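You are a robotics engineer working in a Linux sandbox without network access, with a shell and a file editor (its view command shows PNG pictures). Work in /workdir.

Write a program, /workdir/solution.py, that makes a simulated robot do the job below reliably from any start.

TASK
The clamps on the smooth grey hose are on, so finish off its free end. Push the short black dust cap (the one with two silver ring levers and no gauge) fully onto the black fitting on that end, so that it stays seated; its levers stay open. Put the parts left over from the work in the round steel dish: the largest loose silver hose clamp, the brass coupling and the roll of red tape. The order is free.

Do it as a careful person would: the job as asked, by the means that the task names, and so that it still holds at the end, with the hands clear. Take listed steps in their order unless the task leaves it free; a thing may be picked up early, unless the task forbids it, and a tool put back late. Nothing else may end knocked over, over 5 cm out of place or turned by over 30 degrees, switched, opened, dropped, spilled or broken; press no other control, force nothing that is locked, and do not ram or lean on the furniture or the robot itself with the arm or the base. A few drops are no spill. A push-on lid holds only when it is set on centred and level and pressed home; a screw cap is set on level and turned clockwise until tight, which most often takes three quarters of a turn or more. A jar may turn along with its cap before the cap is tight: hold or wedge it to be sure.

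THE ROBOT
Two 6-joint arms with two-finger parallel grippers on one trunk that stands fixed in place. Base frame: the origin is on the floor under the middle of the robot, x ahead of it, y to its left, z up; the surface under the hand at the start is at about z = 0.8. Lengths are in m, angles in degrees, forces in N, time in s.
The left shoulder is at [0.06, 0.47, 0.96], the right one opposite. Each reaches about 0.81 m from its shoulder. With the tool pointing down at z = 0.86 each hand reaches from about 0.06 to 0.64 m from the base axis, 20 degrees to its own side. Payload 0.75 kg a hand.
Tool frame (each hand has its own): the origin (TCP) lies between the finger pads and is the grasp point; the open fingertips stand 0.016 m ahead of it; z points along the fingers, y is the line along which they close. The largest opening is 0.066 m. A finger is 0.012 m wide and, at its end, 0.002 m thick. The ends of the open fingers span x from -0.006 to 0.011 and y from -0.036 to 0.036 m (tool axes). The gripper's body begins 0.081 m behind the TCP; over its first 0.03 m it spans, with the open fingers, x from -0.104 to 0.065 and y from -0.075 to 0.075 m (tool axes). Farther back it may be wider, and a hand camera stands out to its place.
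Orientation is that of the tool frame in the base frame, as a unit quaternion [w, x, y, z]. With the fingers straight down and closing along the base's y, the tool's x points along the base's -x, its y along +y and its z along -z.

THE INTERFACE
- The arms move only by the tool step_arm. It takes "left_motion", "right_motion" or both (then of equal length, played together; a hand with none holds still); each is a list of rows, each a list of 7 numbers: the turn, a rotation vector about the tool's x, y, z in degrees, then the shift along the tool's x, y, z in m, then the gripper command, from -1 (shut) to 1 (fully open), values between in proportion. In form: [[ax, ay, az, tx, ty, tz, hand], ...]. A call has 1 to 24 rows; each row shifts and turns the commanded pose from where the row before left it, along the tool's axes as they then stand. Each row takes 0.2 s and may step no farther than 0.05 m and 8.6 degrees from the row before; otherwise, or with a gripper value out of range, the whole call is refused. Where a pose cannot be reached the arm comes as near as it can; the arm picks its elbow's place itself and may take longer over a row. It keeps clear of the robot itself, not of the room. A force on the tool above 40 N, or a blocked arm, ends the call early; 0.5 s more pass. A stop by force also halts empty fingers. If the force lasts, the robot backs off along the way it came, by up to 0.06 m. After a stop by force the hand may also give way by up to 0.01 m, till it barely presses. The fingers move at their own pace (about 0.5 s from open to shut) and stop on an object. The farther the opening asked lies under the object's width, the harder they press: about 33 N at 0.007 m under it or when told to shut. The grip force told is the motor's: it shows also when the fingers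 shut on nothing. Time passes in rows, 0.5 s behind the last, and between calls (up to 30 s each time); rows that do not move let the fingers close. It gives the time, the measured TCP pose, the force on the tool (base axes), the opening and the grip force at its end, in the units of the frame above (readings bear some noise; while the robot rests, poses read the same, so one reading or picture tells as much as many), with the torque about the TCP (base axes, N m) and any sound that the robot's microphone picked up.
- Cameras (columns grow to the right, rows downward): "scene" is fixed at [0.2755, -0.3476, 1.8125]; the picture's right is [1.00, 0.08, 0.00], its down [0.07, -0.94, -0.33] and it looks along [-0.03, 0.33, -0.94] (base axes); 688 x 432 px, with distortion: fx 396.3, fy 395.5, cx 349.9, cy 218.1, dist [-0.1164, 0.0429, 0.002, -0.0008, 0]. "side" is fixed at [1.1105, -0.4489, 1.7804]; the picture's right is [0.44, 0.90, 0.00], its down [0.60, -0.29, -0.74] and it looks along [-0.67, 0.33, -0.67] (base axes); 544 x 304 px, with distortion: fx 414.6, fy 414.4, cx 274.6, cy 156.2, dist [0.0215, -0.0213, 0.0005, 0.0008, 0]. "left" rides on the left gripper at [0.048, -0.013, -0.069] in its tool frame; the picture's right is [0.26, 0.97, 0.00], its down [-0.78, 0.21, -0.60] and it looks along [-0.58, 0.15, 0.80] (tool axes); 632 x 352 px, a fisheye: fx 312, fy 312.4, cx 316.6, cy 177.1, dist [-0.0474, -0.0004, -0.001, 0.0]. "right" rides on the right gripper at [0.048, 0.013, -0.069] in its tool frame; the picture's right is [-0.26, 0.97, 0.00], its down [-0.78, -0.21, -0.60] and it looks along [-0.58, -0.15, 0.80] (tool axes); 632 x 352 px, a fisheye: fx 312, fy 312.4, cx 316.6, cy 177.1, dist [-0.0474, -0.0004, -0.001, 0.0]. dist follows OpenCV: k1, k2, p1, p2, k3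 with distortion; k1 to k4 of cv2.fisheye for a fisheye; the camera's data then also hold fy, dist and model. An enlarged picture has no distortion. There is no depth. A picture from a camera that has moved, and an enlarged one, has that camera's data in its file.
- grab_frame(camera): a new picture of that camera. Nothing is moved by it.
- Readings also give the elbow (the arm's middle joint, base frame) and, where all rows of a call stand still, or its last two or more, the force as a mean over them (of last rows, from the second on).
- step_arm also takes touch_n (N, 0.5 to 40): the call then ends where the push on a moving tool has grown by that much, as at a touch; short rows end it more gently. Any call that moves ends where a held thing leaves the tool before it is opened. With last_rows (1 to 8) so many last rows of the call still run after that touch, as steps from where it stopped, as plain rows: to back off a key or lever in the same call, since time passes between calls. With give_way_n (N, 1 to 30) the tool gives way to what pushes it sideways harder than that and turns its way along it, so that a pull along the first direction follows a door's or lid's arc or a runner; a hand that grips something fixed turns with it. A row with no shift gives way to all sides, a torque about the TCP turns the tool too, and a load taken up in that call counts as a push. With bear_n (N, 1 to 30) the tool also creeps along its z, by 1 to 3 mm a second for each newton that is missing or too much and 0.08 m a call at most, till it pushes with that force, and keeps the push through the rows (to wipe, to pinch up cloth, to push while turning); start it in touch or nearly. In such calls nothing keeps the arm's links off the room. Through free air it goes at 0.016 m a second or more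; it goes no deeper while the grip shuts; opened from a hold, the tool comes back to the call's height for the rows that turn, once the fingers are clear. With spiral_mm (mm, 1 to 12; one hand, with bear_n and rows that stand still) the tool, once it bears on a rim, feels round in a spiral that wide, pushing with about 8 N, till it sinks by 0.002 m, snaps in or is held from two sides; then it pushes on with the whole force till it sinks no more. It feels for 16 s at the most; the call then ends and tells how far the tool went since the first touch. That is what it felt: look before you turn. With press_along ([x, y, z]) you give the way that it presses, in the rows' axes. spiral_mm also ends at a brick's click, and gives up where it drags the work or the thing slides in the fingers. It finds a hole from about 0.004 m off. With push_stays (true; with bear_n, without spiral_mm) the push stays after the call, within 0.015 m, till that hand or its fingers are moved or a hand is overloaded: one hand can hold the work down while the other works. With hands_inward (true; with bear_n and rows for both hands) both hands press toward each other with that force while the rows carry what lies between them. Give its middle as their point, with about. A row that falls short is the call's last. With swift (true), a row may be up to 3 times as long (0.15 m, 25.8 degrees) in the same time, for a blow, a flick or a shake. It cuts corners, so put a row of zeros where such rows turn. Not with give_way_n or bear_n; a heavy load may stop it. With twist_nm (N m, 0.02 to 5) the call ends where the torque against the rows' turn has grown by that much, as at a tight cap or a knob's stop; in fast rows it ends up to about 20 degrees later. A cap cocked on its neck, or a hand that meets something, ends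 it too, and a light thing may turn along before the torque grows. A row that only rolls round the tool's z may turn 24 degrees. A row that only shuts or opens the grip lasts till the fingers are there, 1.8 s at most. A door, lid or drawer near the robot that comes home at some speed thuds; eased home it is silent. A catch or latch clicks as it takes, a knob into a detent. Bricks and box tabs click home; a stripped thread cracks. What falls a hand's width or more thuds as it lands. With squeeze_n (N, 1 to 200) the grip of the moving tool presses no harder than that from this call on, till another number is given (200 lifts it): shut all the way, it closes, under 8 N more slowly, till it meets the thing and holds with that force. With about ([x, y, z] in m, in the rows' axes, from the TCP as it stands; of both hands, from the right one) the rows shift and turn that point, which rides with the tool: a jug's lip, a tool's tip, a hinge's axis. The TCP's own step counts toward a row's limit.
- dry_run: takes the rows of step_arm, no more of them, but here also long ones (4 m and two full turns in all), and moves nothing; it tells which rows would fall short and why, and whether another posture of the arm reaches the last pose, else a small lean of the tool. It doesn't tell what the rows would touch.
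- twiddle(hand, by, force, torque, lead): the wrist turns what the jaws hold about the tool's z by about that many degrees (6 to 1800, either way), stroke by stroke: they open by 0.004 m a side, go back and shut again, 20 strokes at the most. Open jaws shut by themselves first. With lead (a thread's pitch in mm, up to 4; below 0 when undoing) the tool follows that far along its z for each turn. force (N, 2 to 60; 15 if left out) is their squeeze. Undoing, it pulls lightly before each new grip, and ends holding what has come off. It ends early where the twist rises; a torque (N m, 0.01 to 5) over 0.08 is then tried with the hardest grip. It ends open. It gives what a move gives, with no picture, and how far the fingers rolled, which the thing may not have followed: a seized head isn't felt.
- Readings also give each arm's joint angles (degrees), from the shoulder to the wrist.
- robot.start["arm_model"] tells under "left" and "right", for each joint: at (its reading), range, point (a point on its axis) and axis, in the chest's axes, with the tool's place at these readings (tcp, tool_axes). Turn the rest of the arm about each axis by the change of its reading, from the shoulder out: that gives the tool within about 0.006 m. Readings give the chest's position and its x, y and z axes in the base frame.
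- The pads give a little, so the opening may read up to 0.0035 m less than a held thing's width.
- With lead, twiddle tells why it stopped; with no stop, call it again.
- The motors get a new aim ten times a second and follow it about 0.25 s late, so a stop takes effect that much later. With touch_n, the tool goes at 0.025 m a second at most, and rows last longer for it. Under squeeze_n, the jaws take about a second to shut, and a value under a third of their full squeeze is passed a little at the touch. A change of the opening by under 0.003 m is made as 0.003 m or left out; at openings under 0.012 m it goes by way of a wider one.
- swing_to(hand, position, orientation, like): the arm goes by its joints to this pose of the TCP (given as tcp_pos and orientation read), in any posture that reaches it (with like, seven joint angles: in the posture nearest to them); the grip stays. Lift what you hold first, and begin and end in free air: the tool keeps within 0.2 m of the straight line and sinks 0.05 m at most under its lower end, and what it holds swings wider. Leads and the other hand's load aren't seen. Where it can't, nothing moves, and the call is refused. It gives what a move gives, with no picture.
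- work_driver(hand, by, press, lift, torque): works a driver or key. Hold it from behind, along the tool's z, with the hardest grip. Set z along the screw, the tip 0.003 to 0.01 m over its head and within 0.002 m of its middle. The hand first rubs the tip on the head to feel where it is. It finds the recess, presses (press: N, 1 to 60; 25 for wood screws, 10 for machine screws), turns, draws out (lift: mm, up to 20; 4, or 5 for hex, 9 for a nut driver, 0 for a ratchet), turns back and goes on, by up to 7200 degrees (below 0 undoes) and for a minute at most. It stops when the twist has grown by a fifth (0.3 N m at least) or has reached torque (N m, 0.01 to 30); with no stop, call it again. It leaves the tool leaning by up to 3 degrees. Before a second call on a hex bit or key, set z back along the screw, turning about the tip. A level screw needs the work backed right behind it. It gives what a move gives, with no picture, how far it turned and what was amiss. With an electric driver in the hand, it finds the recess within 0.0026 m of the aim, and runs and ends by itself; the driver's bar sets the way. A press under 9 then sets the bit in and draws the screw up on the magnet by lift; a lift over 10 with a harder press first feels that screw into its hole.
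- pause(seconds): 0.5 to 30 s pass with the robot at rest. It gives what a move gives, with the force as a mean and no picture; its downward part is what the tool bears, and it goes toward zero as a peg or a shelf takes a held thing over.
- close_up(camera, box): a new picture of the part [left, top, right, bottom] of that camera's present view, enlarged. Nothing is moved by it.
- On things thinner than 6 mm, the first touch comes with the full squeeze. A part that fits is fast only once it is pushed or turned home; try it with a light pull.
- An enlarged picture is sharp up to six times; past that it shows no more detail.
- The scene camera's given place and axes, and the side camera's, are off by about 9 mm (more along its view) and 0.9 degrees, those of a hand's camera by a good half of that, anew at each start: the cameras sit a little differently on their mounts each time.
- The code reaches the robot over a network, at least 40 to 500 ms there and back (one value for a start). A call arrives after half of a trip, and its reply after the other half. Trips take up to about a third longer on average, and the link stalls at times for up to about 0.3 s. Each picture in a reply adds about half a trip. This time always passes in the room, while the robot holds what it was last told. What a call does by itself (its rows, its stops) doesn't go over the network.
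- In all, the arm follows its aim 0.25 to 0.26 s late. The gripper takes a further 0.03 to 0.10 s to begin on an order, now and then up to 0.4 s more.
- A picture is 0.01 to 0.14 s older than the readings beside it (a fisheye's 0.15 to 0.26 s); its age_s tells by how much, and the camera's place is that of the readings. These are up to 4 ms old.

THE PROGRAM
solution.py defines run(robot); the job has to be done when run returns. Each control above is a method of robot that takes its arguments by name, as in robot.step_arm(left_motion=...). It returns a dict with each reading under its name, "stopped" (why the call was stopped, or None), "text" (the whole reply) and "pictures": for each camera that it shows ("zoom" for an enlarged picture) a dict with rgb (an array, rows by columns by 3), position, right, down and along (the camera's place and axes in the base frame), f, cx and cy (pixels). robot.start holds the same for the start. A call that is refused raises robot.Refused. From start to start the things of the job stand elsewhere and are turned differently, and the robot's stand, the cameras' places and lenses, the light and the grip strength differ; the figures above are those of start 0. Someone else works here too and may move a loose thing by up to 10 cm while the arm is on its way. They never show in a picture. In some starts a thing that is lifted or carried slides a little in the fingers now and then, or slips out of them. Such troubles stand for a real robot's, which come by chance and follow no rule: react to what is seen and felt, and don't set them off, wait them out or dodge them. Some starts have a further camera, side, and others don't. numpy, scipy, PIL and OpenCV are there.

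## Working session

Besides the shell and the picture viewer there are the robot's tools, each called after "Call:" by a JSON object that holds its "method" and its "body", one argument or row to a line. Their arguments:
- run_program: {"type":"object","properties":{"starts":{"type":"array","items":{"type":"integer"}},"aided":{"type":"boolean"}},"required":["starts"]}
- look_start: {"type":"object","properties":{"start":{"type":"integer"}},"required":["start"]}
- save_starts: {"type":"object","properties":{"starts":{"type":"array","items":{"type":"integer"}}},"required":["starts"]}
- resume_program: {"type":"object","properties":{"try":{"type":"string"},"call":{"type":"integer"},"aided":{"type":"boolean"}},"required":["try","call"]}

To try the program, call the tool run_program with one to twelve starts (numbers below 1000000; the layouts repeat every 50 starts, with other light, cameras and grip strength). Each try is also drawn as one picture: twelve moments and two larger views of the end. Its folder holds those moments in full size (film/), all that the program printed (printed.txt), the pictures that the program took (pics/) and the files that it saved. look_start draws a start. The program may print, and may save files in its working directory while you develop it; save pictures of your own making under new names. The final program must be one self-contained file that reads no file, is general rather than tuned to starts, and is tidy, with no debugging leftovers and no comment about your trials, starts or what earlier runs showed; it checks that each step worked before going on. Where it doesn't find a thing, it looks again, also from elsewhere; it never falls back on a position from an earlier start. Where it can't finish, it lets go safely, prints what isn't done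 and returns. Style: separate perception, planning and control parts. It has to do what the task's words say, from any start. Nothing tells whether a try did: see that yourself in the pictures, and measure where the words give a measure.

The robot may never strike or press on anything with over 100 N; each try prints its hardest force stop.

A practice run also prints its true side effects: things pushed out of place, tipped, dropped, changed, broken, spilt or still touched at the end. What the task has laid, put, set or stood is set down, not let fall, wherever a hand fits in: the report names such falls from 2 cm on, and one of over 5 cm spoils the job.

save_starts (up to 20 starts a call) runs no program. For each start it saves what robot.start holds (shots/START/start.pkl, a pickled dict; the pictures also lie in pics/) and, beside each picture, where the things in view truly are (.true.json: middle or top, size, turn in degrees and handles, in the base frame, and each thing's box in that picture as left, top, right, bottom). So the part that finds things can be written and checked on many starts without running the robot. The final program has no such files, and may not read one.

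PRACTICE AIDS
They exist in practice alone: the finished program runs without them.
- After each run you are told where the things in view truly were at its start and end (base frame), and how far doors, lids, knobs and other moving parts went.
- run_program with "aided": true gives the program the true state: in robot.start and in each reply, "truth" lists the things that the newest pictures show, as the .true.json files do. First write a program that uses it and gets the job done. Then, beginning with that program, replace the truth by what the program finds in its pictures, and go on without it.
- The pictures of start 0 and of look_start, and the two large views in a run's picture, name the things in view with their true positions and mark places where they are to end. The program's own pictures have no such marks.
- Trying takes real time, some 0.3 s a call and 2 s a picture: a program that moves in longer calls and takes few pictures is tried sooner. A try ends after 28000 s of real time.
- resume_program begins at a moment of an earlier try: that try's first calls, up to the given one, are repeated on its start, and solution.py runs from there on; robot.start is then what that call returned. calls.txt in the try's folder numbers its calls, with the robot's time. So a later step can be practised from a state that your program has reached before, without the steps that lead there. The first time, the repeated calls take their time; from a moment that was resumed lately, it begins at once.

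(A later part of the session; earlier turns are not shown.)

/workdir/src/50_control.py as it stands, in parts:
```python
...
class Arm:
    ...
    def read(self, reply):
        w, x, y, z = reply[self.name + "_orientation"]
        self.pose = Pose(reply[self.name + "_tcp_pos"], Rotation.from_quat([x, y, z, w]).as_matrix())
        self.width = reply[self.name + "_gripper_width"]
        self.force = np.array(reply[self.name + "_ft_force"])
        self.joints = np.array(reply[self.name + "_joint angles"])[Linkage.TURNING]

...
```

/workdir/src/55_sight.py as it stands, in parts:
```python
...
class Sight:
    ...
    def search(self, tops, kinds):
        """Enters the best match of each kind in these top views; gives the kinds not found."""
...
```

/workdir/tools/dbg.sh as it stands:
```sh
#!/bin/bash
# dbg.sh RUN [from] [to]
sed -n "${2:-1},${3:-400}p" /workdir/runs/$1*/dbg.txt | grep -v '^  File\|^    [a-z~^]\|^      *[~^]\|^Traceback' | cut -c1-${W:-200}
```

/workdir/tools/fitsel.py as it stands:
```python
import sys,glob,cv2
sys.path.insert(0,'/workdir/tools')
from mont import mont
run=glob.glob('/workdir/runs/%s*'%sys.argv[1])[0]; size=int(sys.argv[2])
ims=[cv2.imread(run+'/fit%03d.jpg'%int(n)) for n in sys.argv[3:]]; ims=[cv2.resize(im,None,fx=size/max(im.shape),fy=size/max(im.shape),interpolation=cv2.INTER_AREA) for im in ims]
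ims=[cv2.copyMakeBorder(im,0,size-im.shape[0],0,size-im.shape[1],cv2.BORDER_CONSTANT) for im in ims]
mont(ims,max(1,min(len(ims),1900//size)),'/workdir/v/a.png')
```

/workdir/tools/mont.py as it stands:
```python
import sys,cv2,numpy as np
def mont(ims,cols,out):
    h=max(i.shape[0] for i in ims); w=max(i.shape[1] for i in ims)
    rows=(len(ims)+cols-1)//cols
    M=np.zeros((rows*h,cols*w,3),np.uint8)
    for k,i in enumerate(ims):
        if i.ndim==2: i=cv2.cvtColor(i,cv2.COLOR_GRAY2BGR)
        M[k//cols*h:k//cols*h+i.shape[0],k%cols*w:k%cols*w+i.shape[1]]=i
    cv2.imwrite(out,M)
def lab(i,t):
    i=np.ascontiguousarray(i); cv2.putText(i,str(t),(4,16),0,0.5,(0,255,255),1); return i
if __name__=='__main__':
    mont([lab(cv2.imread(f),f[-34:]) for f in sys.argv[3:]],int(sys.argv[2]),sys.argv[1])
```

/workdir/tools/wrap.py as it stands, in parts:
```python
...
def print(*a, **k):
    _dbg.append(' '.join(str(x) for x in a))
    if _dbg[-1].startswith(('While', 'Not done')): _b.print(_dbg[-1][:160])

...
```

```bash
cd /workdir; W=190 tools/dbg.sh 031_start81 | sed -n '/inspect R fitting/,$p' | grep -v '  fit' | awk '!/measure/ || (++n%4==0)' | head -90
```

```text
[164] inspect R fitting
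     [167] spot: {fitting: 0.86}(0.512 -0.299 0.821 y136 p5)
     [178] close_on: R p[ 0.537 -0.335  0.828] off[-3. -1. -7.] w22.2 q[  20.   41.   74.  -10.   72. -119.] s0.518 lean 11 twist 123 err [-0.9  0.  -0. ] fz8
[179] draw_hose 
     [193] draw_hose: R p[ 0.504 -0.193  0.864] off[-18.  26.  16.] w22.0 q[ 25.  39.  70.  19.  71. -93.] s0.527(0.486 -0.151 0.864 y113 p12) held[-43.2   0.5  14.3]
[193] insert 
     [204] measure: mouth [15.3  0.7 -1. ] axis [-0.2  0.2] L p[ 0.464 -0.121  0.857] off[-1. -2.  0.] w36.3 q[ 50.  58.  67. -47. -30. -50.] s0.534
     [212] measure: mouth [1.1 0.2 1.1] axis [-0.2 -0.5] L p[ 0.47  -0.134  0.857] off[-1. -1. -0.] w36.3 q[ 50.  60.  62. -50. -28. -46.] s0.548
     [222] measure: mouth [-16.9   0.4  -0.1] axis [0.7 1. ] L p[ 0.476 -0.15   0.853] off[-2. -1.  1.] w36.3 q[ 51.  64.  54. -55. -26. -40.] s0.564
     [225] bear: g0 f=8/8 L[-8. 18.  4.] R[  5. -21. -10.] R p[ 0.505 -0.192  0.868] off[-24.  41.  16.] w22.0 q[ 26.  39.  70.  18.  72. -93.] s0.529
     [226] bear: g[-0.4 -0.2  0. ] f=14/14 L[-14.  27.   8.] R[ 15. -23.  -9.] R p[ 0.505 -0.192  0.868] off[-32.  54.  20.] w22.0 q[ 26.  39.  70.  18.  72. -93.] s0.529
     [227] bear: g[0.1 0.  0. ] f=16/19 L[-12.  28.   8.] R[ 19. -27. -10.] R p[ 0.506 -0.192  0.869] off[-37.  62.  23.] w22.0 q[ 26.  39.  69.  18.  72. -93.] s0.530
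[227] rock 
     [232] bear: g[0.5 0.2 0. ] f=20/19 L[-9. 25.  6.] R[ 12. -30. -11.] R p[ 0.508 -0.193  0.873] off[-37.  64.  23.] w22.0 q[ 25.  39.  69.  18.  72. -92.] s0.531
[232] rock 
     [237] bear: g[1.4 0.6 0. ] f=23/19 L[-17.  35.   9.] R[ 10. -32. -11.] R p[ 0.511 -0.194  0.878] off[-38.  64.  22.] w22.2 q[ 25.  39.  68.  19.  73. -91.] s0.532
[237] rock 
     [242] bear: g[2.1 0.9 0. ] f=26/20 L[-10.  30.   7.] R[  2. -36. -11.] R p[ 0.512 -0.193  0.884] off[-38.  66.  22.] w22.2 q[ 25.  39.  67.  19.  74. -90.] s0.535
[242] rock 
     [247] bear: g[2.1 0.9 0. ] f=29/20 L[-8. 27.  5.] R[  4. -33. -12.] R p[ 0.514 -0.194  0.886] off[-37.  67.  26.] w22.0 q[ 24.  39.  67.  19.  74. -89.] s0.535
[247] rock 
   [252] step_arm stopped in row 5 (left hand): the force on the tool passed its limit at 40 N (the readings []
     [252] bear: g[2.6 1.1 0. ] f=30/20 L[ 0.  0. -0.] R[10. -2.  2.] R p[ 0.521 -0.205  0.887] off[0. 0. 0.] w22.2 q[ 23.  39.  67.  19.  74. -88.] s0.535
   [253] step_arm stopped in row 8 (right hand): the force on the tool passed its limit at 40 N (the reading []
     [253] bear: g[3.5 1.5 0. ] f=30/20 L[ 6. -9. -2.] R[10. -1.  2.] R p[ 0.525 -0.209  0.888] off[0. 0. 0.] w22.2 q[ 23.  39.  67.  19.  74. -88.] s0.536
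     [254] bear: g[4.5 2.  0. ] f=31/21 L[ 1. 13. -3.] R[  2. -35. -12.] R p[ 0.521 -0.202  0.889] off[-29.  63.  27.] w22.2 q[ 23.  39.  66.  19.  74. -87.] s0.537
[254] rock 
   [258] step_arm stopped in row 4 (left hand): the force on the tool passed its limit at 40 N (the readings []
     [259] bear: g0 f=0/0 L[  9. -14.  -8.] R[-10.  -5.  -2.] R p[ 0.542 -0.244  0.896] off[-28.  65.  16.] w22.2 q[ 19.  38.  66.  18.  75. -86.] s0.538
[259] part_hands 
[267] insert 
     [275] measure: mouth [22.1 -0.6  4.2] axis [-0.3  3.3] L p[ 0.492 -0.158  0.854] off[  1.   3. -13.] w36.1 q[ 50.  69.  46. -55. -25. -42.] s0.578
   [279] step_arm  ['left hand out of reach, approached as far as the arm can: row 2 (row 2: joint 2 at its end (1 is at the shoulder); short by 0.004 m and 0.0 degrees)']
   [281] step_arm  ['left hand out of reach, approached as far as the arm can: row 2 (row 2: joint 2 at its end (1 is at the shoulder); short by 0.004 m and 0.0 degrees)']
   [283] step_arm  ['left hand out of reach, approached as far as the arm can: row 1 (row 1: joint 2 at its end (1 is at the shoulder); short by 0.003 m and 0.0 degrees)']
     [284] measure: mouth [13.4  1.7 -2. ] axis [-0.3 -3. ] L p[ 0.493 -0.164  0.849] off[0. 0. 0.] w36.1 q[ 51.  70.  41. -67. -20. -30.] s0.585
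   [291] step_arm  ['left hand out of reach, approached as far as the arm can: row 1 (row 1: joint 2 at its end (1 is at the shoulder); short by 0.006 m and 0.0 degrees)']
     [292] measure: mouth [12.4  0.5 -0.4] axis [-0.3 -3.4] L p[ 0.494 -0.165  0.851] off[0. 0. 0.] w36.1 q[ 51.  71.  40. -69. -20. -28.] s0.586
[292] part_hands 
[300] insert 
   [310] step_arm  ['left hand out of reach, approached as far as the arm can: row 2 (row 2: joint 2 at its end (1 is at the shoulder); short by 0.004 m and 0.0 degrees)']
     [312] measure: mouth [20.7 -1.1  4.8] axis [-0.5  0.2] L p[ 0.492 -0.158  0.854] off[0. 0. 0.] w36.1 q[ 50.  69.  45. -57. -24. -45.] s0.579
   [313] step_arm  ['left hand out of reach, approached as far as the arm can: row 1 (row 1: joint 2 at its end (1 is at the shoulder); short by 0.004 m and 0.0 degrees)']
   [315] step_arm  ['left hand out of reach, approached as far as the arm can: row 1 (row 1: joint 2 at its end (1 is at the shoulder); short by 0.004 m and 0.0 degrees)']
   [317] step_arm  ['left hand out of reach, approached as far as the arm can: row 1 (row 1: joint 2 at its end (1 is at the shoulder); short by 0.006 m and 0.0 degrees)']
     [320] measure: mouth [19.8 -0.2  5.3] axis [-0.5  0.3] L p[ 0.492 -0.16   0.854] off[ 1.  1. -5.] w36.1 q[ 50.  70.  45. -56. -24. -46.] s0.580
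[324] part_hands 
[332] insert 
     [338] measure: mouth [28.  -2.5  5.2] axis [0.3 0.7] L p[ 0.492 -0.152  0.855] off[6. 1. 6.] w36.1 q[ 50.  68.  48. -54. -27. -48.] s0.575
   [341] step_arm  ['left hand out of reach, approached as far as the arm can: row 2 (row 2: joint 2 at its end (1 is at the shoulder); short by 0.005 m and 0.0 degrees)']
   [344] step_arm  ['left hand out of reach, approached as far as the arm can: row 1 (row 1: joint 2 at its end (1 is at the shoulder); short by 0.004 m and 0.0 degrees)']
   [346] step_arm  ['left hand out of reach, approached as far as the arm can: row 1 (row 1: joint 2 at its end (1 is at the shoulder); short by 0.005 m and 0.0 degrees)']
     [347] measure: mouth [21.  -3.6  5.5] axis [-1.2  0.5] L p[ 0.495 -0.157  0.854] off[0. 0. 0.] w36.1 q[ 50.  70.  45. -56. -24. -46.] s0.580
   [348] step_arm  ['left hand out of reach, approached as far as the arm can: row 1 (row 1: joint 2 at its end (1 is at the shoulder); short by 0.006 m and 0.0 degrees)']
   [352] step_arm  ['left hand out of reach, approached as far as the arm can: row 2 (row 2: joint 2 at its end (1 is at the shoulder); short by 0.003 m and 0.0 degrees)']
     [355] measure: mouth [20.5 -0.2  5.5] axis [-0.2  0.6] L p[ 0.492 -0.158  0.854] off[ 0.  0. -5.] w36.1 q[ 50.  69.  45. -57. -25. -46.] s0.580
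[355] part_hands 
While dealing with the dust cap: the cap did not go home.
[363] lay_hose_back 
   [372] step_arm  ["right hand out of reach, approached as far as the arm can: row 1 (row 1: the arm can't take that pose from this posture; short by 0.0 m and 4.0 degree"]
     [372] let_go: R p[ 0.543 -0.355  0.833] off[0. 0. 0.] w44.4 q[  18.   40.   74.  -11.   72. -120.] s0.518
[376] look_round [cap fitting] [cap]
     [380] search: {fitting: 0.92} dish(0.408 0.210 0.797 y0 p0) fitting(0.521 -0.341 0.821 y144 p5)
[380] inspect R fitting
     [383] spot: {fitting: 0.84}(0.507 -0.320 0.821 y152 p5)
     [395] close_on: R p[ 0.54  -0.343  0.83 ] off[-3. 13.  7.] w22.0 q[  19.   40.   76.  -12.   69. -122.] s0.513 lean 12 twist 126 err [-0.6  0.   1.1] fz8
[396] draw_hose 
     [416] draw_hose: R p[ 0.501 -0.208  0.861] off[-14.  34.  30.] w22.2 q[ 24.  38.  74.  17.  70. -97.] s0.518(0.482 -0.167 0.857 y116 p9) held[-42.5   0.5  17.4]
[416] insert 
   [418] step_arm stopped in row 6 (left hand): the force on the tool passed its limit at 40 N (the readings []
   MISHAP in insert stopped in row 6 (left hand): the force on the tool passed its limit at 40 N (the readings are from after the stop); the commanded pose is now the mea
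[418] lay_hose_back 
     [427] let_go: R p[ 0.542 -0.348  0.824] off[-14.  36.  18.] w44.0 q[  19.   40.   76.  -13.   68. -122.] s0.512
[431] look_round [cap fitting] [cap]
     [435] search: {fitting: 0.92} dish(0.408 0.210 0.797 y0 p0) fitting(0.521 -0.343 0.821 y144 p5)
[435] inspect R fitting
     [438] spot: {fitting: 0.85}(0.507 -0.323 0.821 y152 p5)
   MISHAP in close_on the right hand missed the hose fitting
While dealing with the dust cap: the right hand missed the hose fitting.
[520] put_cap_down 
     [527] lower: True(0.427 -0.030 0.862 y36 p-0)[-0.8 -0.3  0.6]
     [528] let_go: L p[ 0.426 -0.029  0.861] off[-0. -2. -9.] w66.0 q[ 54.  36.  86.   1.  12. -92.] s0.479
     [535] look_in_dish: coupling(0.038 0.006 0.810 y84 p-1) clamp(-0.012 -0.025 0.815 y-101 p-3) tape(-0.014 0.026 0.813 y15 p2)
[535] look_round [cap fitting] [cap]
     [539] search: {fitting: 0.92, cap: 0.93} dish(0.407 0.211 0.797 y0 p0) fitting(0.522 -0.340 0.821 y144 p5) cap(0.431 -0.040 0.818 y-54 p0)
[539] hand_over 
[539] inspect R cap
   MISHAP in spot the dust cap is not where it was seen
While dealing with the dust cap: the dust cap is not where it was seen.
[542] look_round [cap fitting] [cap]
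```

```bash
cd /workdir; cat tools/calls.py | head -20; python3 - <<'EOF'
import pickle,numpy as np
L=pickle.load(open('runs/031_start81/log.pkl','rb'))
np.set_printoptions(suppress=True,linewidth=200)
for i in list(range(179,194))+[222,223,225,226,227,231,232,237,242,247,251,252,253,254,255,256,257,258,259,260,261,262,263,264,265,266]:
    n,k,r=L[i]
    if 'left_tcp_pos' not in r: continue
    l,rr=np.array(r['left_tcp_pos']),np.array(r['right_tcp_pos'])
    print(i,'L',np.round(l*1000),np.round(r['left_ft_force']),'R',np.round(rr*1000),np.round(r['right_ft_force']),'d%.1f'%(np.linalg.norm(l-rr)*1000),'g',r['left_gripper_force'],r['right_gripper_force'],np.round(r['right_joint angles'],1)[[0,1,3,4,5,6]])
EOF
W=150 tools/dbg.sh 031_start81 | sed -n '/inspect R fitting/,/\[275\]/p' | grep '  fit' | sed -n '1,9p;23,28p'
```

```text
import sys,glob,pickle,numpy as np
np.set_printoptions(precision=4,suppress=True,linewidth=200)
run=glob.glob('/workdir/runs/%s*'%sys.argv[1])[0]; a,b=int(sys.argv[2]),int(sys.argv[3]); h=sys.argv[4]
L=pickle.load(open(run+'/log.pkl','rb'))
for i,(n,k,r) in enumerate(L):
    if a<=i<=b and 'left_tcp_pos' in r:
        m=np.array(k.get(h+'_motion',[[0]*7]))
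        print(i,n[:4],len(m),np.round(m[:,3:6].sum(0)*1000,1),'p',np.round(r[h+'_tcp_pos'],4),'F',np.round(r[h+'_ft_force']),'w%.1f'%(1000*r[h+'_gripper_width']),'t%.0f'%r['clock'],(r.get('stopped') or '')[:40],r.get('heard',''))
180 L [318.  23. 920.] [  8. -12.  -8.] R [ 532. -328.  857.] [-20.  -6.  -1.] d416.0 g 32.7 33.3 [  18.3   42.7   64.4   -4.    84.9 -121.7]
181 L [318.  23. 920.] [  7. -12.  -9.] R [ 535. -329.  862.] [-23.  -7.  -2.] d417.4 g 32.7 33.4 [  18.1   43.1   62.6   -3.9   86.3 -121.6]
183 L [318.  23. 920.] [  8. -12. -10.] R [ 525. -269.  866.] [ 8. -1.  2.] d361.7 g 32.8 32.7 [  18.7   43.3   61.9   12.    84.8 -108.7]
184 L [318.  23. 920.] [  7. -12.  -9.] R [ 521. -262.  861.] [20.  3. -1.] d354.8 g 32.7 33.0 [  19.2   43.3   63.    12.8   83.7 -109. ]
185 L [318.  23. 920.] [  7. -12.  -9.] R [ 520. -262.  860.] [16.  1. -5.] d354.1 g 33.2 32.6 [  19.3   43.3   63.2   12.9   83.6 -109.1]
186 L [318.  23. 920.] [  6. -13.  -9.] R [ 519. -262.  865.] [28.  6. -4.] d352.3 g 33.2 33.2 [  19.4   42.4   63.9   12.9   83.4 -109.4]
188 L [318.  23. 920.] [  8. -12.  -9.] R [ 517. -206.  870.] [29. -1. -4.] d306.9 g 33.1 32.6 [  20.5   39.6   70.6   27.5   71.6 -101.1]
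189 L [318.  23. 920.] [  6. -12. -10.] R [ 511. -196.  871.] [31. -4. -4.] d295.8 g 32.8 33.0 [  21.1   39.6   71.1   29.4   71.3 -101.1]
190 L [318.  23. 920.] [  6. -12.  -9.] R [ 507. -196.  868.] [35. -3. -4.] d293.4 g 32.6 33.0 [  21.3   39.4   71.9   29.6   71.2 -101.4]
192 L [318.  23. 920.] [  7. -12.  -9.] R [ 504. -193.  864.] [ 16.  -9. -10.] d290.1 g 32.8 33.4 [ 25.3  39.2  70.3  18.8  71.3 -93.1]
223 L [ 478. -153.  852.] [-14.  22.   8.] R [ 504. -194.  865.] [15. -9. -8.] d50.1 g 32.3 32.9 [ 25.4  39.2  70.1  18.3  71.4 -93. ]
225 L [ 479. -153.  853.] [-8. 18.  4.] R [ 505. -192.  868.] [  5. -21. -10.] d48.5 g 32.6 32.9 [ 25.6  39.2  69.6  18.1  71.6 -92.9]
226 L [ 480. -153.  854.] [-14.  27.   8.] R [ 505. -192.  868.] [ 15. -23.  -9.] d48.1 g 32.6 33.4 [ 25.6  39.2  69.5  17.9  71.7 -92.9]
227 L [ 481. -154.  854.] [-12.  28.   8.] R [ 506. -192.  869.] [ 19. -27. -10.] d47.8 g 32.8 32.9 [ 25.6  39.2  69.4  17.9  71.7 -92.7]
231 L [ 483. -155.  857.] [14. -9. -6.] R [ 507. -193.  872.] [ 16. -28.  -9.] d47.6 g 31.9 32.2 [ 25.2  39.   69.   18.4  72.2 -92.6]
232 L [ 484. -156.  858.] [-9. 25.  6.] R [ 508. -193.  873.] [ 12. -30. -11.] d46.9 g 32.5 33.0 [ 25.2  39.   68.9  18.3  72.3 -92.3]
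237 L [ 488. -158.  863.] [-17.  35.   9.] R [ 511. -194.  878.] [ 10. -32. -11.] d45.1 g 33.0 33.1 [ 24.8  38.7  68.4  18.6  72.6 -91.4]
242 L [ 492. -160.  867.] [-10.  30.   7.] R [ 512. -193.  884.] [  2. -36. -11.] d42.2 g 32.3 33.4 [ 24.7  38.7  67.4  19.   73.6 -90.2]
247 L [ 495. -162.  868.] [-8. 27.  5.] R [ 514. -194.  886.] [  4. -33. -12.] d41.7 g 32.0 33.2 [ 24.4  38.7  67.1  19.3  73.6 -89.1]
251 L [ 496. -163.  870.] [16. -7. -7.] R [ 516. -196.  888.] [ 18. -30.  -9.] d42.1 g 32.5 32.8 [ 24.   38.7  66.9  19.8  73.9 -88.7]
252 L [ 499. -163.  871.] [ 0.  0. -0.] R [ 521. -205.  887.] [10. -2.  2.] d49.9 g 32.6 32.9 [ 23.1  38.7  66.9  19.2  73.7 -88.3]
253 L [ 502. -163.  874.] [ 6. -9. -2.] R [ 525. -209.  888.] [10. -1.  2.] d53.6 g 32.8 33.5 [ 22.6  38.7  66.6  18.7  73.9 -87.6]
254 L [ 500. -164.  874.] [ 1. 13. -3.] R [ 521. -202.  889.] [  2. -35. -12.] d46.1 g 32.2 32.9 [ 23.4  38.6  66.4  18.9  74.  -87. ]
255 L [ 505. -164.  883.] [ 4.  9. -0.] R [ 525. -202.  896.] [ 16. -31.  -4.] d45.7 g 32.4 33.2 [ 23.2  38.2  65.9  19.1  74.  -85.9]
256 L [ 504. -163.  882.] [-2. 20.  0.] R [ 524. -202.  897.] [ 14. -31.  -9.] d46.4 g 32.3 32.9 [ 23.2  38.2  65.9  19.2  74.1 -85.8]
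257 L [ 504. -162.  884.] [-12.  33.   9.] R [ 524. -200.  898.] [ 12. -31.  -5.] d45.6 g 32.2 32.9 [ 23.2  38.2  65.9  20.   74.1 -86.1]
258 L [ 506. -161.  882.] [  8. -10.  -6.] R [ 527. -208.  895.] [10. -0. -0.] d52.9 g 32.2 32.8 [ 22.5  38.2  66.2  19.3  73.9 -85.9]
259 L [ 505. -162.  879.] [  9. -14.  -8.] R [ 542. -244.  896.] [-10.  -5.  -2.] d92.0 g 32.7 33.3 [ 18.7  38.2  65.7  17.8  75.3 -85.5]
260 L [ 505. -162.  879.] [ 10. -14.  -9.] R [ 544. -274.  885.] [25. 10. -7.] d118.7 g 31.8 33.0 [ 15.5  38.3  67.8  18.   75.3 -90.6]
261 L [466. -52. 893.] [ 14. -15. -10.] R [ 543. -274.  885.] [24.  9. -6.] d235.6 g 31.9 33.0 [ 15.5  38.3  67.9  18.   75.3 -90.8]
262 L [465. -51. 893.] [ 14. -15. -10.] R [ 527. -235.  872.] [-2. -6.  3.] d195.1 g 31.8 33.2 [ 21.   38.5  69.5  15.9  72.4 -91.8]
263 L [465. -51. 893.] [ 13. -15. -10.] R [ 525. -235.  863.] [ 2. -4.  2.] d195.3 g 32.1 33.7 [ 21.1  39.3  69.9  15.8  71.7 -92.9]
264 L [465. -51. 893.] [ 14. -15. -10.] R [ 525. -235.  863.] [ 4. -4.  4.] d195.0 g 31.9 33.1 [ 21.2  39.3  69.9  15.8  71.7 -92.9]
265 L [465. -51. 893.] [ 13. -14.  -9.] R [ 524. -234.  861.] [ 2. -4.  3.] d194.5 g 31.5 33.2 [ 21.3  39.5  69.9  15.8  71.6 -92.9]
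266 L [465. -51. 893.] [ 13. -15.  -9.] R [ 525. -234.  861.] [ 6. -2.  4.] d194.5 g 31.9 33.0 [ 21.3  39.5  69.9  15.8  71.5 -92.9]
  fit31  score 0.49 moved [3.  9.1 0.3] [-1.   0.3  5. ] at [ 0.504 -0.303  0.822] yaw 141.0 pitch 4.8
  fit32  score 0.50 moved [-0.6  2.1 -0.1] [-0.2  0.1 -0.1] at [ 0.503 -0.305  0.821] yaw 140.9 pitch 4.7
  fit33  score 0.50 moved [-0.1  0.3  0.1] [-0.7 -0.2 -0.1] at [ 0.503 -0.305  0.821] yaw 140.7 pitch 4.8
  fit34  score 0.49 moved [2.5 2.3 0.1] [ 2.1  0.  -1.3] at [ 0.538 -0.338  0.828] yaw -36.1 pitch 4.7
  fit35  score 0.46 moved [-0.2 -0.1  0.3] [ 0.8 -0.3  0.2] at [ 0.535 -0.329  0.862] yaw -40.2 pitch -3.4
  fit36  score 0.48 moved [-0.5  0.1 -0.2] [ 0.3 -0.   0.8] at [ 0.519 -0.261  0.866] yaw -55.3 pitch -15.1
  fit37  score 0.50 moved [-2.  -1.9  0.8] [-9.6 15.8 -0.7] at [ 0.508 -0.193  0.869] yaw -65.8 pitch -12.2
  fit38  score 0.49 moved [ 0.6 -0.  -0.5] [-0.2  0.5 -0.2] at [ 0.504 -0.194  0.865] yaw -67.7 pitch -17.3
  fit39  score 0.43 moved [ 1.8  0.7 -1.6] [-1.1  1.6 -1.8] at [0.32  0.025 0.921] yaw 22.9 pitch -2.3
  fit53  score 0.34 moved [ 0.1 -0.3 -0. ] [ 0.5 -0.2 -0.2] at [ 0.492 -0.167  0.861] yaw -67.3 pitch -11.0
  fit54  score 0.53 moved [ 0.  0. -0.] [-0.  0. -0.] at [ 0.504 -0.194  0.865] yaw -67.8 pitch -17.4
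  fit55  score 0.32 moved [ 0.3 -0.2  0. ] [ 0.2 -0.2 -0.3] at [ 0.494 -0.17   0.86 ] yaw -67.4 pitch -10.7
  fit56  score 0.48 moved [ 2.3 -0.6  0.1] [-2.7  0.2  0.6] at [ 0.526 -0.236  0.86 ] yaw -71.7 pitch -14.7
  fit57  score 0.37 moved [ 1.  -0.5 -2.7] [-0.1 -5.   0.7] at [ 0.465 -0.049  0.893] yaw 13.5 pitch -1.9
  fit58  score 0.47 moved [-0.3 -1.3  2. ] [-2.9  0.8  2. ] at [ 0.495 -0.155  0.866] yaw -67.9 pitch -10.0
```

```bash
cd /workdir; cat > /tmp/dd.py <<'EOF'
import pickle,numpy as np,glob,re,sys
for run in sorted(sum((glob.glob('runs/%s*'%a) for a in sys.argv[1:]),[])):
    L=pickle.load(open(run+'/log.pkl','rb')); T=open(run+'/dbg.txt').read().split('\n')
    idx=[(int(re.search(r'\[(\d+)\]',l).group(1)),re.search(r'f=([\d/]+)',l).group(1)) for l in T if 'bear:' in l]
    if not idx: continue
    d=lambda i:1000*np.linalg.norm(np.array(L[i][2]['left_tcp_pos'])-L[i][2]['right_tcp_pos'])
    dh=[l for l in T if 'draw_hose:' in l][0]
    print(run[5:],re.search(r'p\d+\) held.*',dh).group(0),' '.join('%s:%.1f'%(f,d(i)) for i,f in idx[:9]))
EOF
python3 /tmp/dd.py 029 03; python3 tools/fitsel.py 031_start81 420 36 37 53 55; ls runs/031_start81/film
```

```text
029_start24 p23) held[-43.6  -2.6   5.9] 8/8:47.6 14/14:48.1 19/19:48.1 0/0:46.0
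029_start34 p22) held[-43.2  -1.7   6. ] 8/8:63.8 14/14:58.7 19/19:58.3 23/21:57.7 0/0:55.7
029_start8 p23) held[-41.9  -2.4  13.1] 8/8:55.6 14/8:58.6 19/4:55.3 23/8:53.8 26/11:50.0 29/14:43.5 32/17:81.0 35/20:135.9 39/24:214.3
029_start9 p27) held[-44.   -1.2   2.7] 8/8:53.1 14/14:53.3 19/19:53.0 0/0:47.8
030_start12 p26) held[-43.7  -2.3   3.9] 8/8:55.9 14/14:55.9 19/19:55.7 0/0:53.9
030_start25 p19) held[-42.9  -1.2   8.6] 8/8:49.4 14/14:48.9 19/19:48.7 23/22:47.2 26/22:47.2 29/22:46.9 0/0:46.8
030_start29 p28) held[-42.6   0.1   3.5] 8/8:47.2 14/14:46.8 19/19:46.2 0/0:43.2
030_start33 p20) held[-43.4  -0.6   7.2] 8/8:48.1 14/10:47.9 19/15:47.5 0/0:46.5
030_start4 p26) held[-43.4  -0.3   4.9] 8/8:49.9 14/14:51.9 19/15:44.2 0/0:44.3
030_start8 p23) held[-43.   -3.3   5.9] 8/8:62.2 14/14:55.3 0/0:55.4
031_start50 p21) held[-43.   -0.3   8. ] 8/8:48.7 14/14:48.3 19/19:47.6 0/0:46.4
031_start52 p22) held[-43.9   1.4   5.1] 8/8:50.3 14/14:49.6 19/19:49.4 0/0:47.9
031_start55 p19) held[-43.    0.7   8.3] 8/8:58.9 14/14:53.9 19/19:53.8 0/0:51.2
031_start61 p24) held[-43.3  -0.9  -0.5] 8/8:50.1 14/14:54.4 19/15:49.7 0/0:47.9
031_start63 p22) held[-42.6   0.3   7.4] 8/8:52.4 14/14:52.4 19/19:51.8 0/0:49.5
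031_start64 p17) held[-44.6  -0.3  10.3] 8/8:44.5 14/14:43.9 19/19:43.6 0/0:40.5
031_start66 p24) held[-43.2  -0.5   5.9] 8/8:62.2 14/14:57.3 0/0:57.3
031_start67 p16) held[-45.5  -2.4  13. ] 8/8:47.7 14/14:47.6 19/16:47.4 0/0:45.0
031_start81 p12) held[-43.2   0.5  14.3] 8/8:48.5 14/14:48.1 16/19:47.8 20/19:46.9 23/19:45.1 26/20:42.2 29/20:41.7 30/20:49.9 30/20:53.6
00_0s.png
01_45s.png
02_69s.png
03_107s.png
04_154s.png
05_215s.png
06_274s.png
07_380s.png
08_525s.png
09_688s.png
10_763s.png
11_874s.png
```

View /workdir/v/a.png

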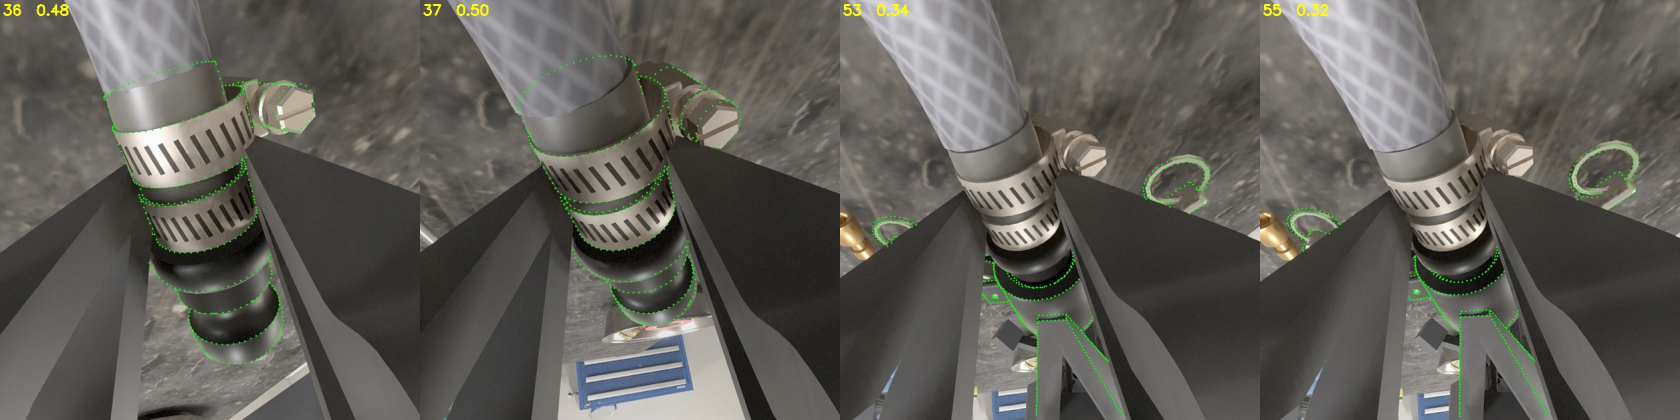

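```bash
cd /workdir; python3 - <<'EOF'
import pickle,numpy as np,glob,re,sys
L=pickle.load(open('runs/031_start81/log.pkl','rb'))
for i in (258,279,372): print(i,[l for l in L[i][2]['text'].split('\n') if not l.startswith(('left_','right_','chest','clock'))])
print([k for k in L[258][2]])
rows=[]
for run in sorted(glob.glob('runs/02[1-49]*')+glob.glob('runs/03*')):
    try: L=pickle.load(open(run+'/log.pkl','rb')); T=open(run+'/dbg.txt').read().split('\n')
    except Exception as e: continue
    a=[int(re.search(r'\[(\d+)\]',l).group(1)) for l in T if 'draw_hose' in l][:2]
    dh=[l for l in T if 'draw_hose:' in l][0]
    rs=[L[i][2] for i in range(a[0]-3,a[1]+1) if 'right_tcp_pos' in L[i][2]]
    p0=np.array(rs[0]['right_tcp_pos']); r=rs[-1]; q=np.radians(r['right_joint angles'][0]); F=np.array(r['right_ft_force'])
    rows.append((np.round((np.array(r['right_tcp_pos'])-p0)*1000),run[5:],np.round(p0[:2],3),'tan %.1f'%(F@(-np.sin(q),np.cos(q),0)),'Fz %.0f'%F[2],'Tz %.2f'%r['right_torque'][2],re.search(r'y\d+ p\d+',dh).group(0)))
for r in sorted(rows,key=lambda r:r[0][1]): print(*r)
EOF
```

```text
258 ["left joints allow a turn about the tool's z of: [140.0, -200.0]", 'stops so far: 3, the hardest at 40 N', 'stopped in row 4 (left hand): the force on the tool passed its limit at 40 N (the readings are from after the stop); the commanded pose is now the measured one']
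279 ['left hand out of reach, approached as far as the arm can: row 2 (row 2: joint 2 at its end (1 is at the shoulder); short by 0.004 m and 0.0 degrees)', "left joints allow a turn about the tool's z of: [140.0, -200.0]", 'stops so far: 3, the hardest at 40 N']
372 ["right hand out of reach, approached as far as the arm can: row 1 (row 1: the arm can't take that pose from this posture; short by 0.0 m and 4.0 degrees)", "right joints allow a turn about the tool's z of: [290.0, -50.0]", 'stops so far: 3, the hardest at 40 N']
['stopped', 'text', 'clock', 'left_tcp_pos', 'left_orientation', 'left_ft_force', 'left_torque', 'left_gripper_width', 'left_gripper_force', 'left_joint angles', 'left_elbow', 'right_tcp_pos', 'right_orientation', 'right_ft_force', 'right_torque', 'right_gripper_width', 'right_gripper_force', 'right_joint angles', 'right_elbow', "left joints allow a turn about the tool's z of", 'chest position', 'chest axes', 'stops so far', 'stopped in row 4 (left hand)', 'pictures']Traceback (most recent call last):
  File "<stdin>", line 9, in <module>
AttributeError: 'NoneType' object has no attribute 'group'
```

```bash
cd /workdir; W=170 tools/dbg.sh 031_start67 | sed -n '/inspect R fitting/,/draw_hose:/p' | head -24 | cut -c1-130; n=$(grep -m1 'inspect R fitting' runs/031_start67/dbg.txt | grep -o '[0-9]*' | head -1); python3 tools/calls.py 031_start67 $((n+4)) $((n+42)) right
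```

```text
[145] inspect R fitting
     [148] spot: {fitting: 0.87}(0.515 -0.265 0.821 y144 p5)
  fit31  score 0.44 moved [11.9 -4.8 -6.9] [-1.1  5.2 -5.4] at [ 0.507 -0.253  0.815] yaw 138.6 pitch 0.0
  fit32  score 0.47 moved [ 1.6 -1.   0. ] [-0.5 -0.   0.5] at [ 0.507 -0.252  0.815] yaw 139.1 pitch 0.0
  fit33  score 0.45 moved [ 1.1 -0.   0.2] [-0.3 -0.   0.1] at [ 0.506 -0.251  0.815] yaw 139.2 pitch 0.1
  fit34  score 0.41 moved [-2.3  1.6 -0.5] [-0.3  0.4  0.7] at [ 0.507 -0.254  0.815] yaw 139.9 pitch -0.3
  fit35  score 0.48 moved [-1.8  0.   0.5] [ 0.2  0.2 -0.2] at [ 0.508 -0.255  0.815] yaw 139.7 pitch -0.5
  fit36  score 0.46 moved [ 1.  -0.  -0.4] [ 0.7 -0.2  0.1] at [ 0.507 -0.254  0.815] yaw 139.8 pitch -0.3
  fit37  score 0.42 moved [-1.5  2.3 -0.2] [-0.1  0.6  0.9] at [ 0.507 -0.257  0.815] yaw 140.7 pitch -0.9
  fit38  score 0.49 moved [-1.4 -0.1  0.6] [-0.1 -0.1 -0.2] at [ 0.508 -0.258  0.815] yaw 140.5 pitch -0.8
  fit39  score 0.46 moved [ 0.5 -0.2 -1. ] [ 0.6 -0.1  0.1] at [ 0.508 -0.257  0.814] yaw 140.6 pitch -0.8
   MISHAP in close_on the right hand missed the hose fitting
While dealing with the dust cap: the right hand missed the hose fitting.
[187] look_round [cap fitting] [cap]
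     [191] search: {fitting: 0.92} dish(0.380 0.254 0.797 y0 p-1) fitting(0.503 -0.279 0.821 y144 p5)
[191] inspect R fitting
     [194] spot: {fitting: 0.86}(0.515 -0.278 0.821 y152 p5)
  fit40  score 0.44 moved [ 11.5 -12.   -7.4] [ -2.1   6.4 -11.2] at [ 0.51  -0.262  0.815] yaw 140.7 pitch -1.1
  fit41  score 0.48 moved [ 1.9 -1.2  0. ] [ 0.1 -0.   0.5] at [ 0.509 -0.26   0.815] yaw 141.2 pitch -1.1
  fit42  score 0.45 moved [0.9 0.  0.5] [ 0.3 -0.1  0. ] at [ 0.508 -0.259  0.815] yaw 141.2 pitch -1.0
  fit43  score 0.42 moved [-1.3  2.4 -0.4] [-0.7  0.2  1.1] at [ 0.508 -0.262  0.815] yaw 142.3 pitch -1.3
  fit44  score 0.49 moved [-1.7 -0.1  0.7] [-0.1  0.1 -0.2] at [ 0.509 -0.263  0.816] yaw 142.1 pitch -1.3
  fit45  score 0.47 moved [ 0.9  0.3 -0.5] [ 1.  -0.   0.2] at [ 0.508 -0.263  0.815] yaw 142.3 pitch -1.3
  fit46  score 0.42 moved [-1.3  3.2 -0.1] [0.1 0.3 1.3] at [ 0.507 -0.266  0.815] yaw 143.6 pitch -1.6
149 step 3 [0. 0. 0.] p [ 0.3966 -0.3075  0.9334] F [10.  6. -2.] w55.1 t287  
150 step 17 [-57.5 -71.1  -5.1] p [ 0.4906 -0.2521  0.9388] F [-17. -11.  -3.] w55.1 t291  
151 step 3 [ 51.2 -18.3  51.6] p [ 0.5382 -0.2742  0.8889] F [-19.  -9.  -1.] w55.1 t292  
153 step 3 [-2.  -7.6 33.9] p [ 0.5445 -0.2754  0.8579] F [4. 1. 4.] w55.1 t296  
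154 step 1 [-4.3  1.8  3.4] p [ 0.5411 -0.2753  0.8529] F [-2. -2.  3.] w55.1 t297  
156 step 2 [-2.3 -0.7 18.1] p [ 0.5392 -0.2756  0.8361] F [3. 3. 6.] w55.1 t299  
158 step 1 [ 0.9  1.2 11.4] p [ 0.5393 -0.2798  0.8251] F [3. 2. 5.] w55.1 t302  
159 step 3 [0. 0. 0.] p [ 0.5391 -0.2805  0.8235] F [-9. -3.  4.] w26.2 t304  
160 step 3 [0. 0. 0.] p [ 0.5389 -0.28    0.8234] F [-2.  0.  3.] w55.3 t305  
162 step 3 [  2.4   1.7 -31.1] p [ 0.5334 -0.2803  0.8314] F [-0. -0. -8.] w55.3 t309  
163 step 3 [  5.5  -3.9 -23.2] p [ 0.5397 -0.2762  0.8544] F [ 6.  2. -5.] w55.3 t310  
165 step 2 [ 0.2  0.1 19.5] p [ 0.5439 -0.2755  0.8486] F [12.  6.  1.] w55.3 t313  
166 step 2 [-1.4  4.1 13.8] p [ 0.5426 -0.2802  0.8439] F [6. 3. 4.] w55.3 t314  
167 step 1 [-2.3  0.2  8.2] p [ 0.5397 -0.2821  0.8351] F [-19.  -9.   2.] w55.3 t315  
169 step 1 [-0.6 -2.   9. ] p [ 0.5392 -0.2833  0.8261] F [-17.  -9.   2.] w55.3 t318  
170 step 3 [0. 0. 0.] p [ 0.5402 -0.2828  0.8261] F [-11.  -4.   2.] w25.8 t320  
171 step 3 [0. 0. 0.] p [ 0.5406 -0.2833  0.8261] F [-12.  -5.   2.] w54.9 t321  
173 step 3 [  0.9   1.2 -29. ] p [ 0.5374 -0.281   0.8348] F [-2. -2. -8.] w54.9 t324  
174 step 2 [  3.4  -1.  -19.9] p [ 0.5396 -0.2774  0.853 ] F [ 4.  2. -6.] w54.9 t326  
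176 step 2 [ 1.3  0.6 18.2] p [ 0.5438 -0.2781  0.8469] F [14.  8. -0.] w54.9 t328  
177 step 2 [-1.1  3.6 11.9] p [ 0.5414 -0.282   0.8393] F [12.  7.  2.] w54.9 t330  
178 step 1 [0.  0.2 2.6] p [ 0.5421 -0.2836  0.8398] F [7. 4. 1.] w54.9 t331  
179 step 1 [-1.6 -0.6  3.8] p [ 0.541  -0.2839  0.8393] F [-19. -10.   0.] w54.9 t332  
181 step 2 [-1.4 -2.2 12.6] p [ 0.5409 -0.2855  0.8263] F [-17.  -9.   2.] w54.9 t335  
182 step 3 [0. 0. 0.] p [ 0.5413 -0.2852  0.826 ] F [-18.  -8.   2.] w26.0 t336  
183 step 3 [0. 0. 0.] p [ 0.5414 -0.2852  0.826 ] F [-6. -3.  3.] w55.1 t338  
184 step 5 [  0.  -0. -65.] p [ 0.5382 -0.2721  0.8661] F [-0. -1. -7.] w55.1 t340  
185 step 3 [-71.1  37.7 -57.7] p [ 0.4648 -0.2387  0.9239] F [17. 12. -2.] w55.1 t342  
186 step 1 [0 0 0] p [ 0.4637 -0.2395  0.9237] F [17. 11. -2.] w55.1 t343  
187 step 1 [0 0 0] p [ 0.4637 -0.2395  0.9237] F [16. 11. -2.] w55.1 t344  
```

```bash
cd /workdir; cat > /tmp/ht.py <<'EOF'
import pickle,numpy as np,glob,re,sys
rows=[]
for run in sorted(sum((glob.glob('runs/%s*'%a) for a in sys.argv[1:]),[])):
    try:
        L=pickle.load(open(run+'/log.pkl','rb')); T=open(run+'/dbg.txt').read().split('\n')
        a=[int(re.search(r'\[(\d+)\]',l).group(1)) for l in T if 'draw_hose' in l and l.strip().startswith('[')][:2]
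        dh=[l for l in T if 'draw_hose:' in l][0]; a[1]
    except Exception as e: continue
    rs=[L[i][2] for i in range(a[0]-3,a[1]+1) if 'right_tcp_pos' in L[i][2]]
    p0=np.array(rs[0]['right_tcp_pos']); r=rs[-1]; q=np.radians(r['right_joint angles'][0]); F=np.array(r['right_ft_force'])
    rows.append((np.round((np.array(r['right_tcp_pos'])-p0)*1000),run[5:],'tan %.1f'%(F@(-np.sin(q),np.cos(q),0)),'Fz %.0f'%F[2],'Tz %.2f'%r['right_torque'][2],re.search(r'y\d+ p\d+',dh).group(0),[re.search(r'f=([\d/]+)',l).group(1) for l in T if 'bear:' in l][-2]))
for r in sorted(rows,key=lambda r:r[0][1]): print(*r)
EOF
python3 /tmp/ht.py 022 023 024 029 03
```

```text
[ 1. -3.  3.] 023_start34 tan -0.7 Fz 2 Tz -0.01 y116 p19 19/22
[-11.  78.  33.] 023_start28 tan -3.2 Fz -7 Tz -0.20 y119 p25 23/23
[-5. 80. 34.] 022_start23 tan -2.5 Fz -12 Tz -0.59 y115 p27 30
[-7. 81. 36.] 031_start52 tan -3.6 Fz -9 Tz 0.06 y110 p22 19/19
[-11.  81.  35.] 031_start55 tan -3.3 Fz -9 Tz 0.23 y110 p19 19/19
[-5. 82. 28.] 022_start1 tan -2.4 Fz -12 Tz -0.51 y115 p26 24
[-13.  82.  35.] 022_start6 tan -3.7 Fz -6 Tz -0.11 y119 p25 15
[-8. 82. 39.] 030_start29 tan -3.7 Fz -8 Tz -0.16 y119 p28 19/19
[-11.  82.  37.] 030_start4 tan -3.7 Fz -7 Tz -0.35 y120 p26 19/15
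[-7. 83. 36.] 031_start63 tan -2.6 Fz -10 Tz -0.07 y110 p22 19/19
[-6. 83. 37.] 031_start66 tan -3.4 Fz -11 Tz -0.05 y109 p24 14/14
[-12.  97.  30.] 024_start10 tan -5.5 Fz -7 Tz -0.32 y119 p26 19/19
[ -4. 103.  38.] 029_start8 tan -4.4 Fz -6 Tz -0.37 y112 p23 49/34
[-11. 104.  33.] 024_start8 tan -5.2 Fz -12 Tz -0.40 y112 p23 14/14
[-16. 107.  28.] 030_start12 tan -4.8 Fz -6 Tz -0.24 y115 p26 19/19
[-22. 109.  33.] 031_start64 tan -6.6 Fz -11 Tz -0.01 y113 p17 19/19
[ -3. 111.  40.] 023_start12 tan -4.2 Fz -6 Tz -0.30 y110 p25 29/29
[ -6. 111.  35.] 030_start8 tan -4.0 Fz -12 Tz -0.65 y111 p23 14/14
[ -4. 111.  41.] 031_start61 tan -5.2 Fz -9 Tz -0.60 y111 p24 19/15
[-23. 113.  36.] 031_start67 tan -4.6 Fz -9 Tz -0.04 y113 p16 19/16
[-16. 117.  34.] 024_start9 tan -5.4 Fz -10 Tz -0.48 y118 p25 23/23
[-13. 118.  36.] 031_start50 tan -6.8 Fz -11 Tz -0.36 y108 p21 19/19
[-13. 119.  31.] 029_start9 tan -5.8 Fz -8 Tz -0.35 y116 p27 19/19
[-12. 124.  30.] 024_start24 tan -6.1 Fz -13 Tz -0.57 y113 p21 29/28
[ -6. 125.  36.] 029_start24 tan -5.3 Fz -13 Tz -0.71 y111 p23 19/19
[-32. 136.  36.] 024_start25 tan -12.2 Fz -4 Tz -0.23 y120 p21 14/14
[-25. 139.  34.] 023_start20 tan -10.9 Fz -11 Tz -0.26 y114 p20 31/21
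[-28. 139.  31.] 024_start34 tan -12.4 Fz -6 Tz -0.30 y116 p19 39/33
[-21. 140.  37.] 029_start34 tan -10.3 Fz -5 Tz -0.26 y115 p22 23/21
[-29. 140.  38.] 030_start25 tan -12.2 Fz -6 Tz -0.20 y119 p19 29/22
[-23. 141.  35.] 022_start20 tan -9.6 Fz -8 Tz -0.40 y114 p21 42
[-33. 141.  37.] 031_start81 tan -15.0 Fz -10 Tz 0.09 y113 p12 31/21
[-21. 145.  43.] 030_start33 tan -11.0 Fz -5 Tz -0.36 y116 p20 19/15
```

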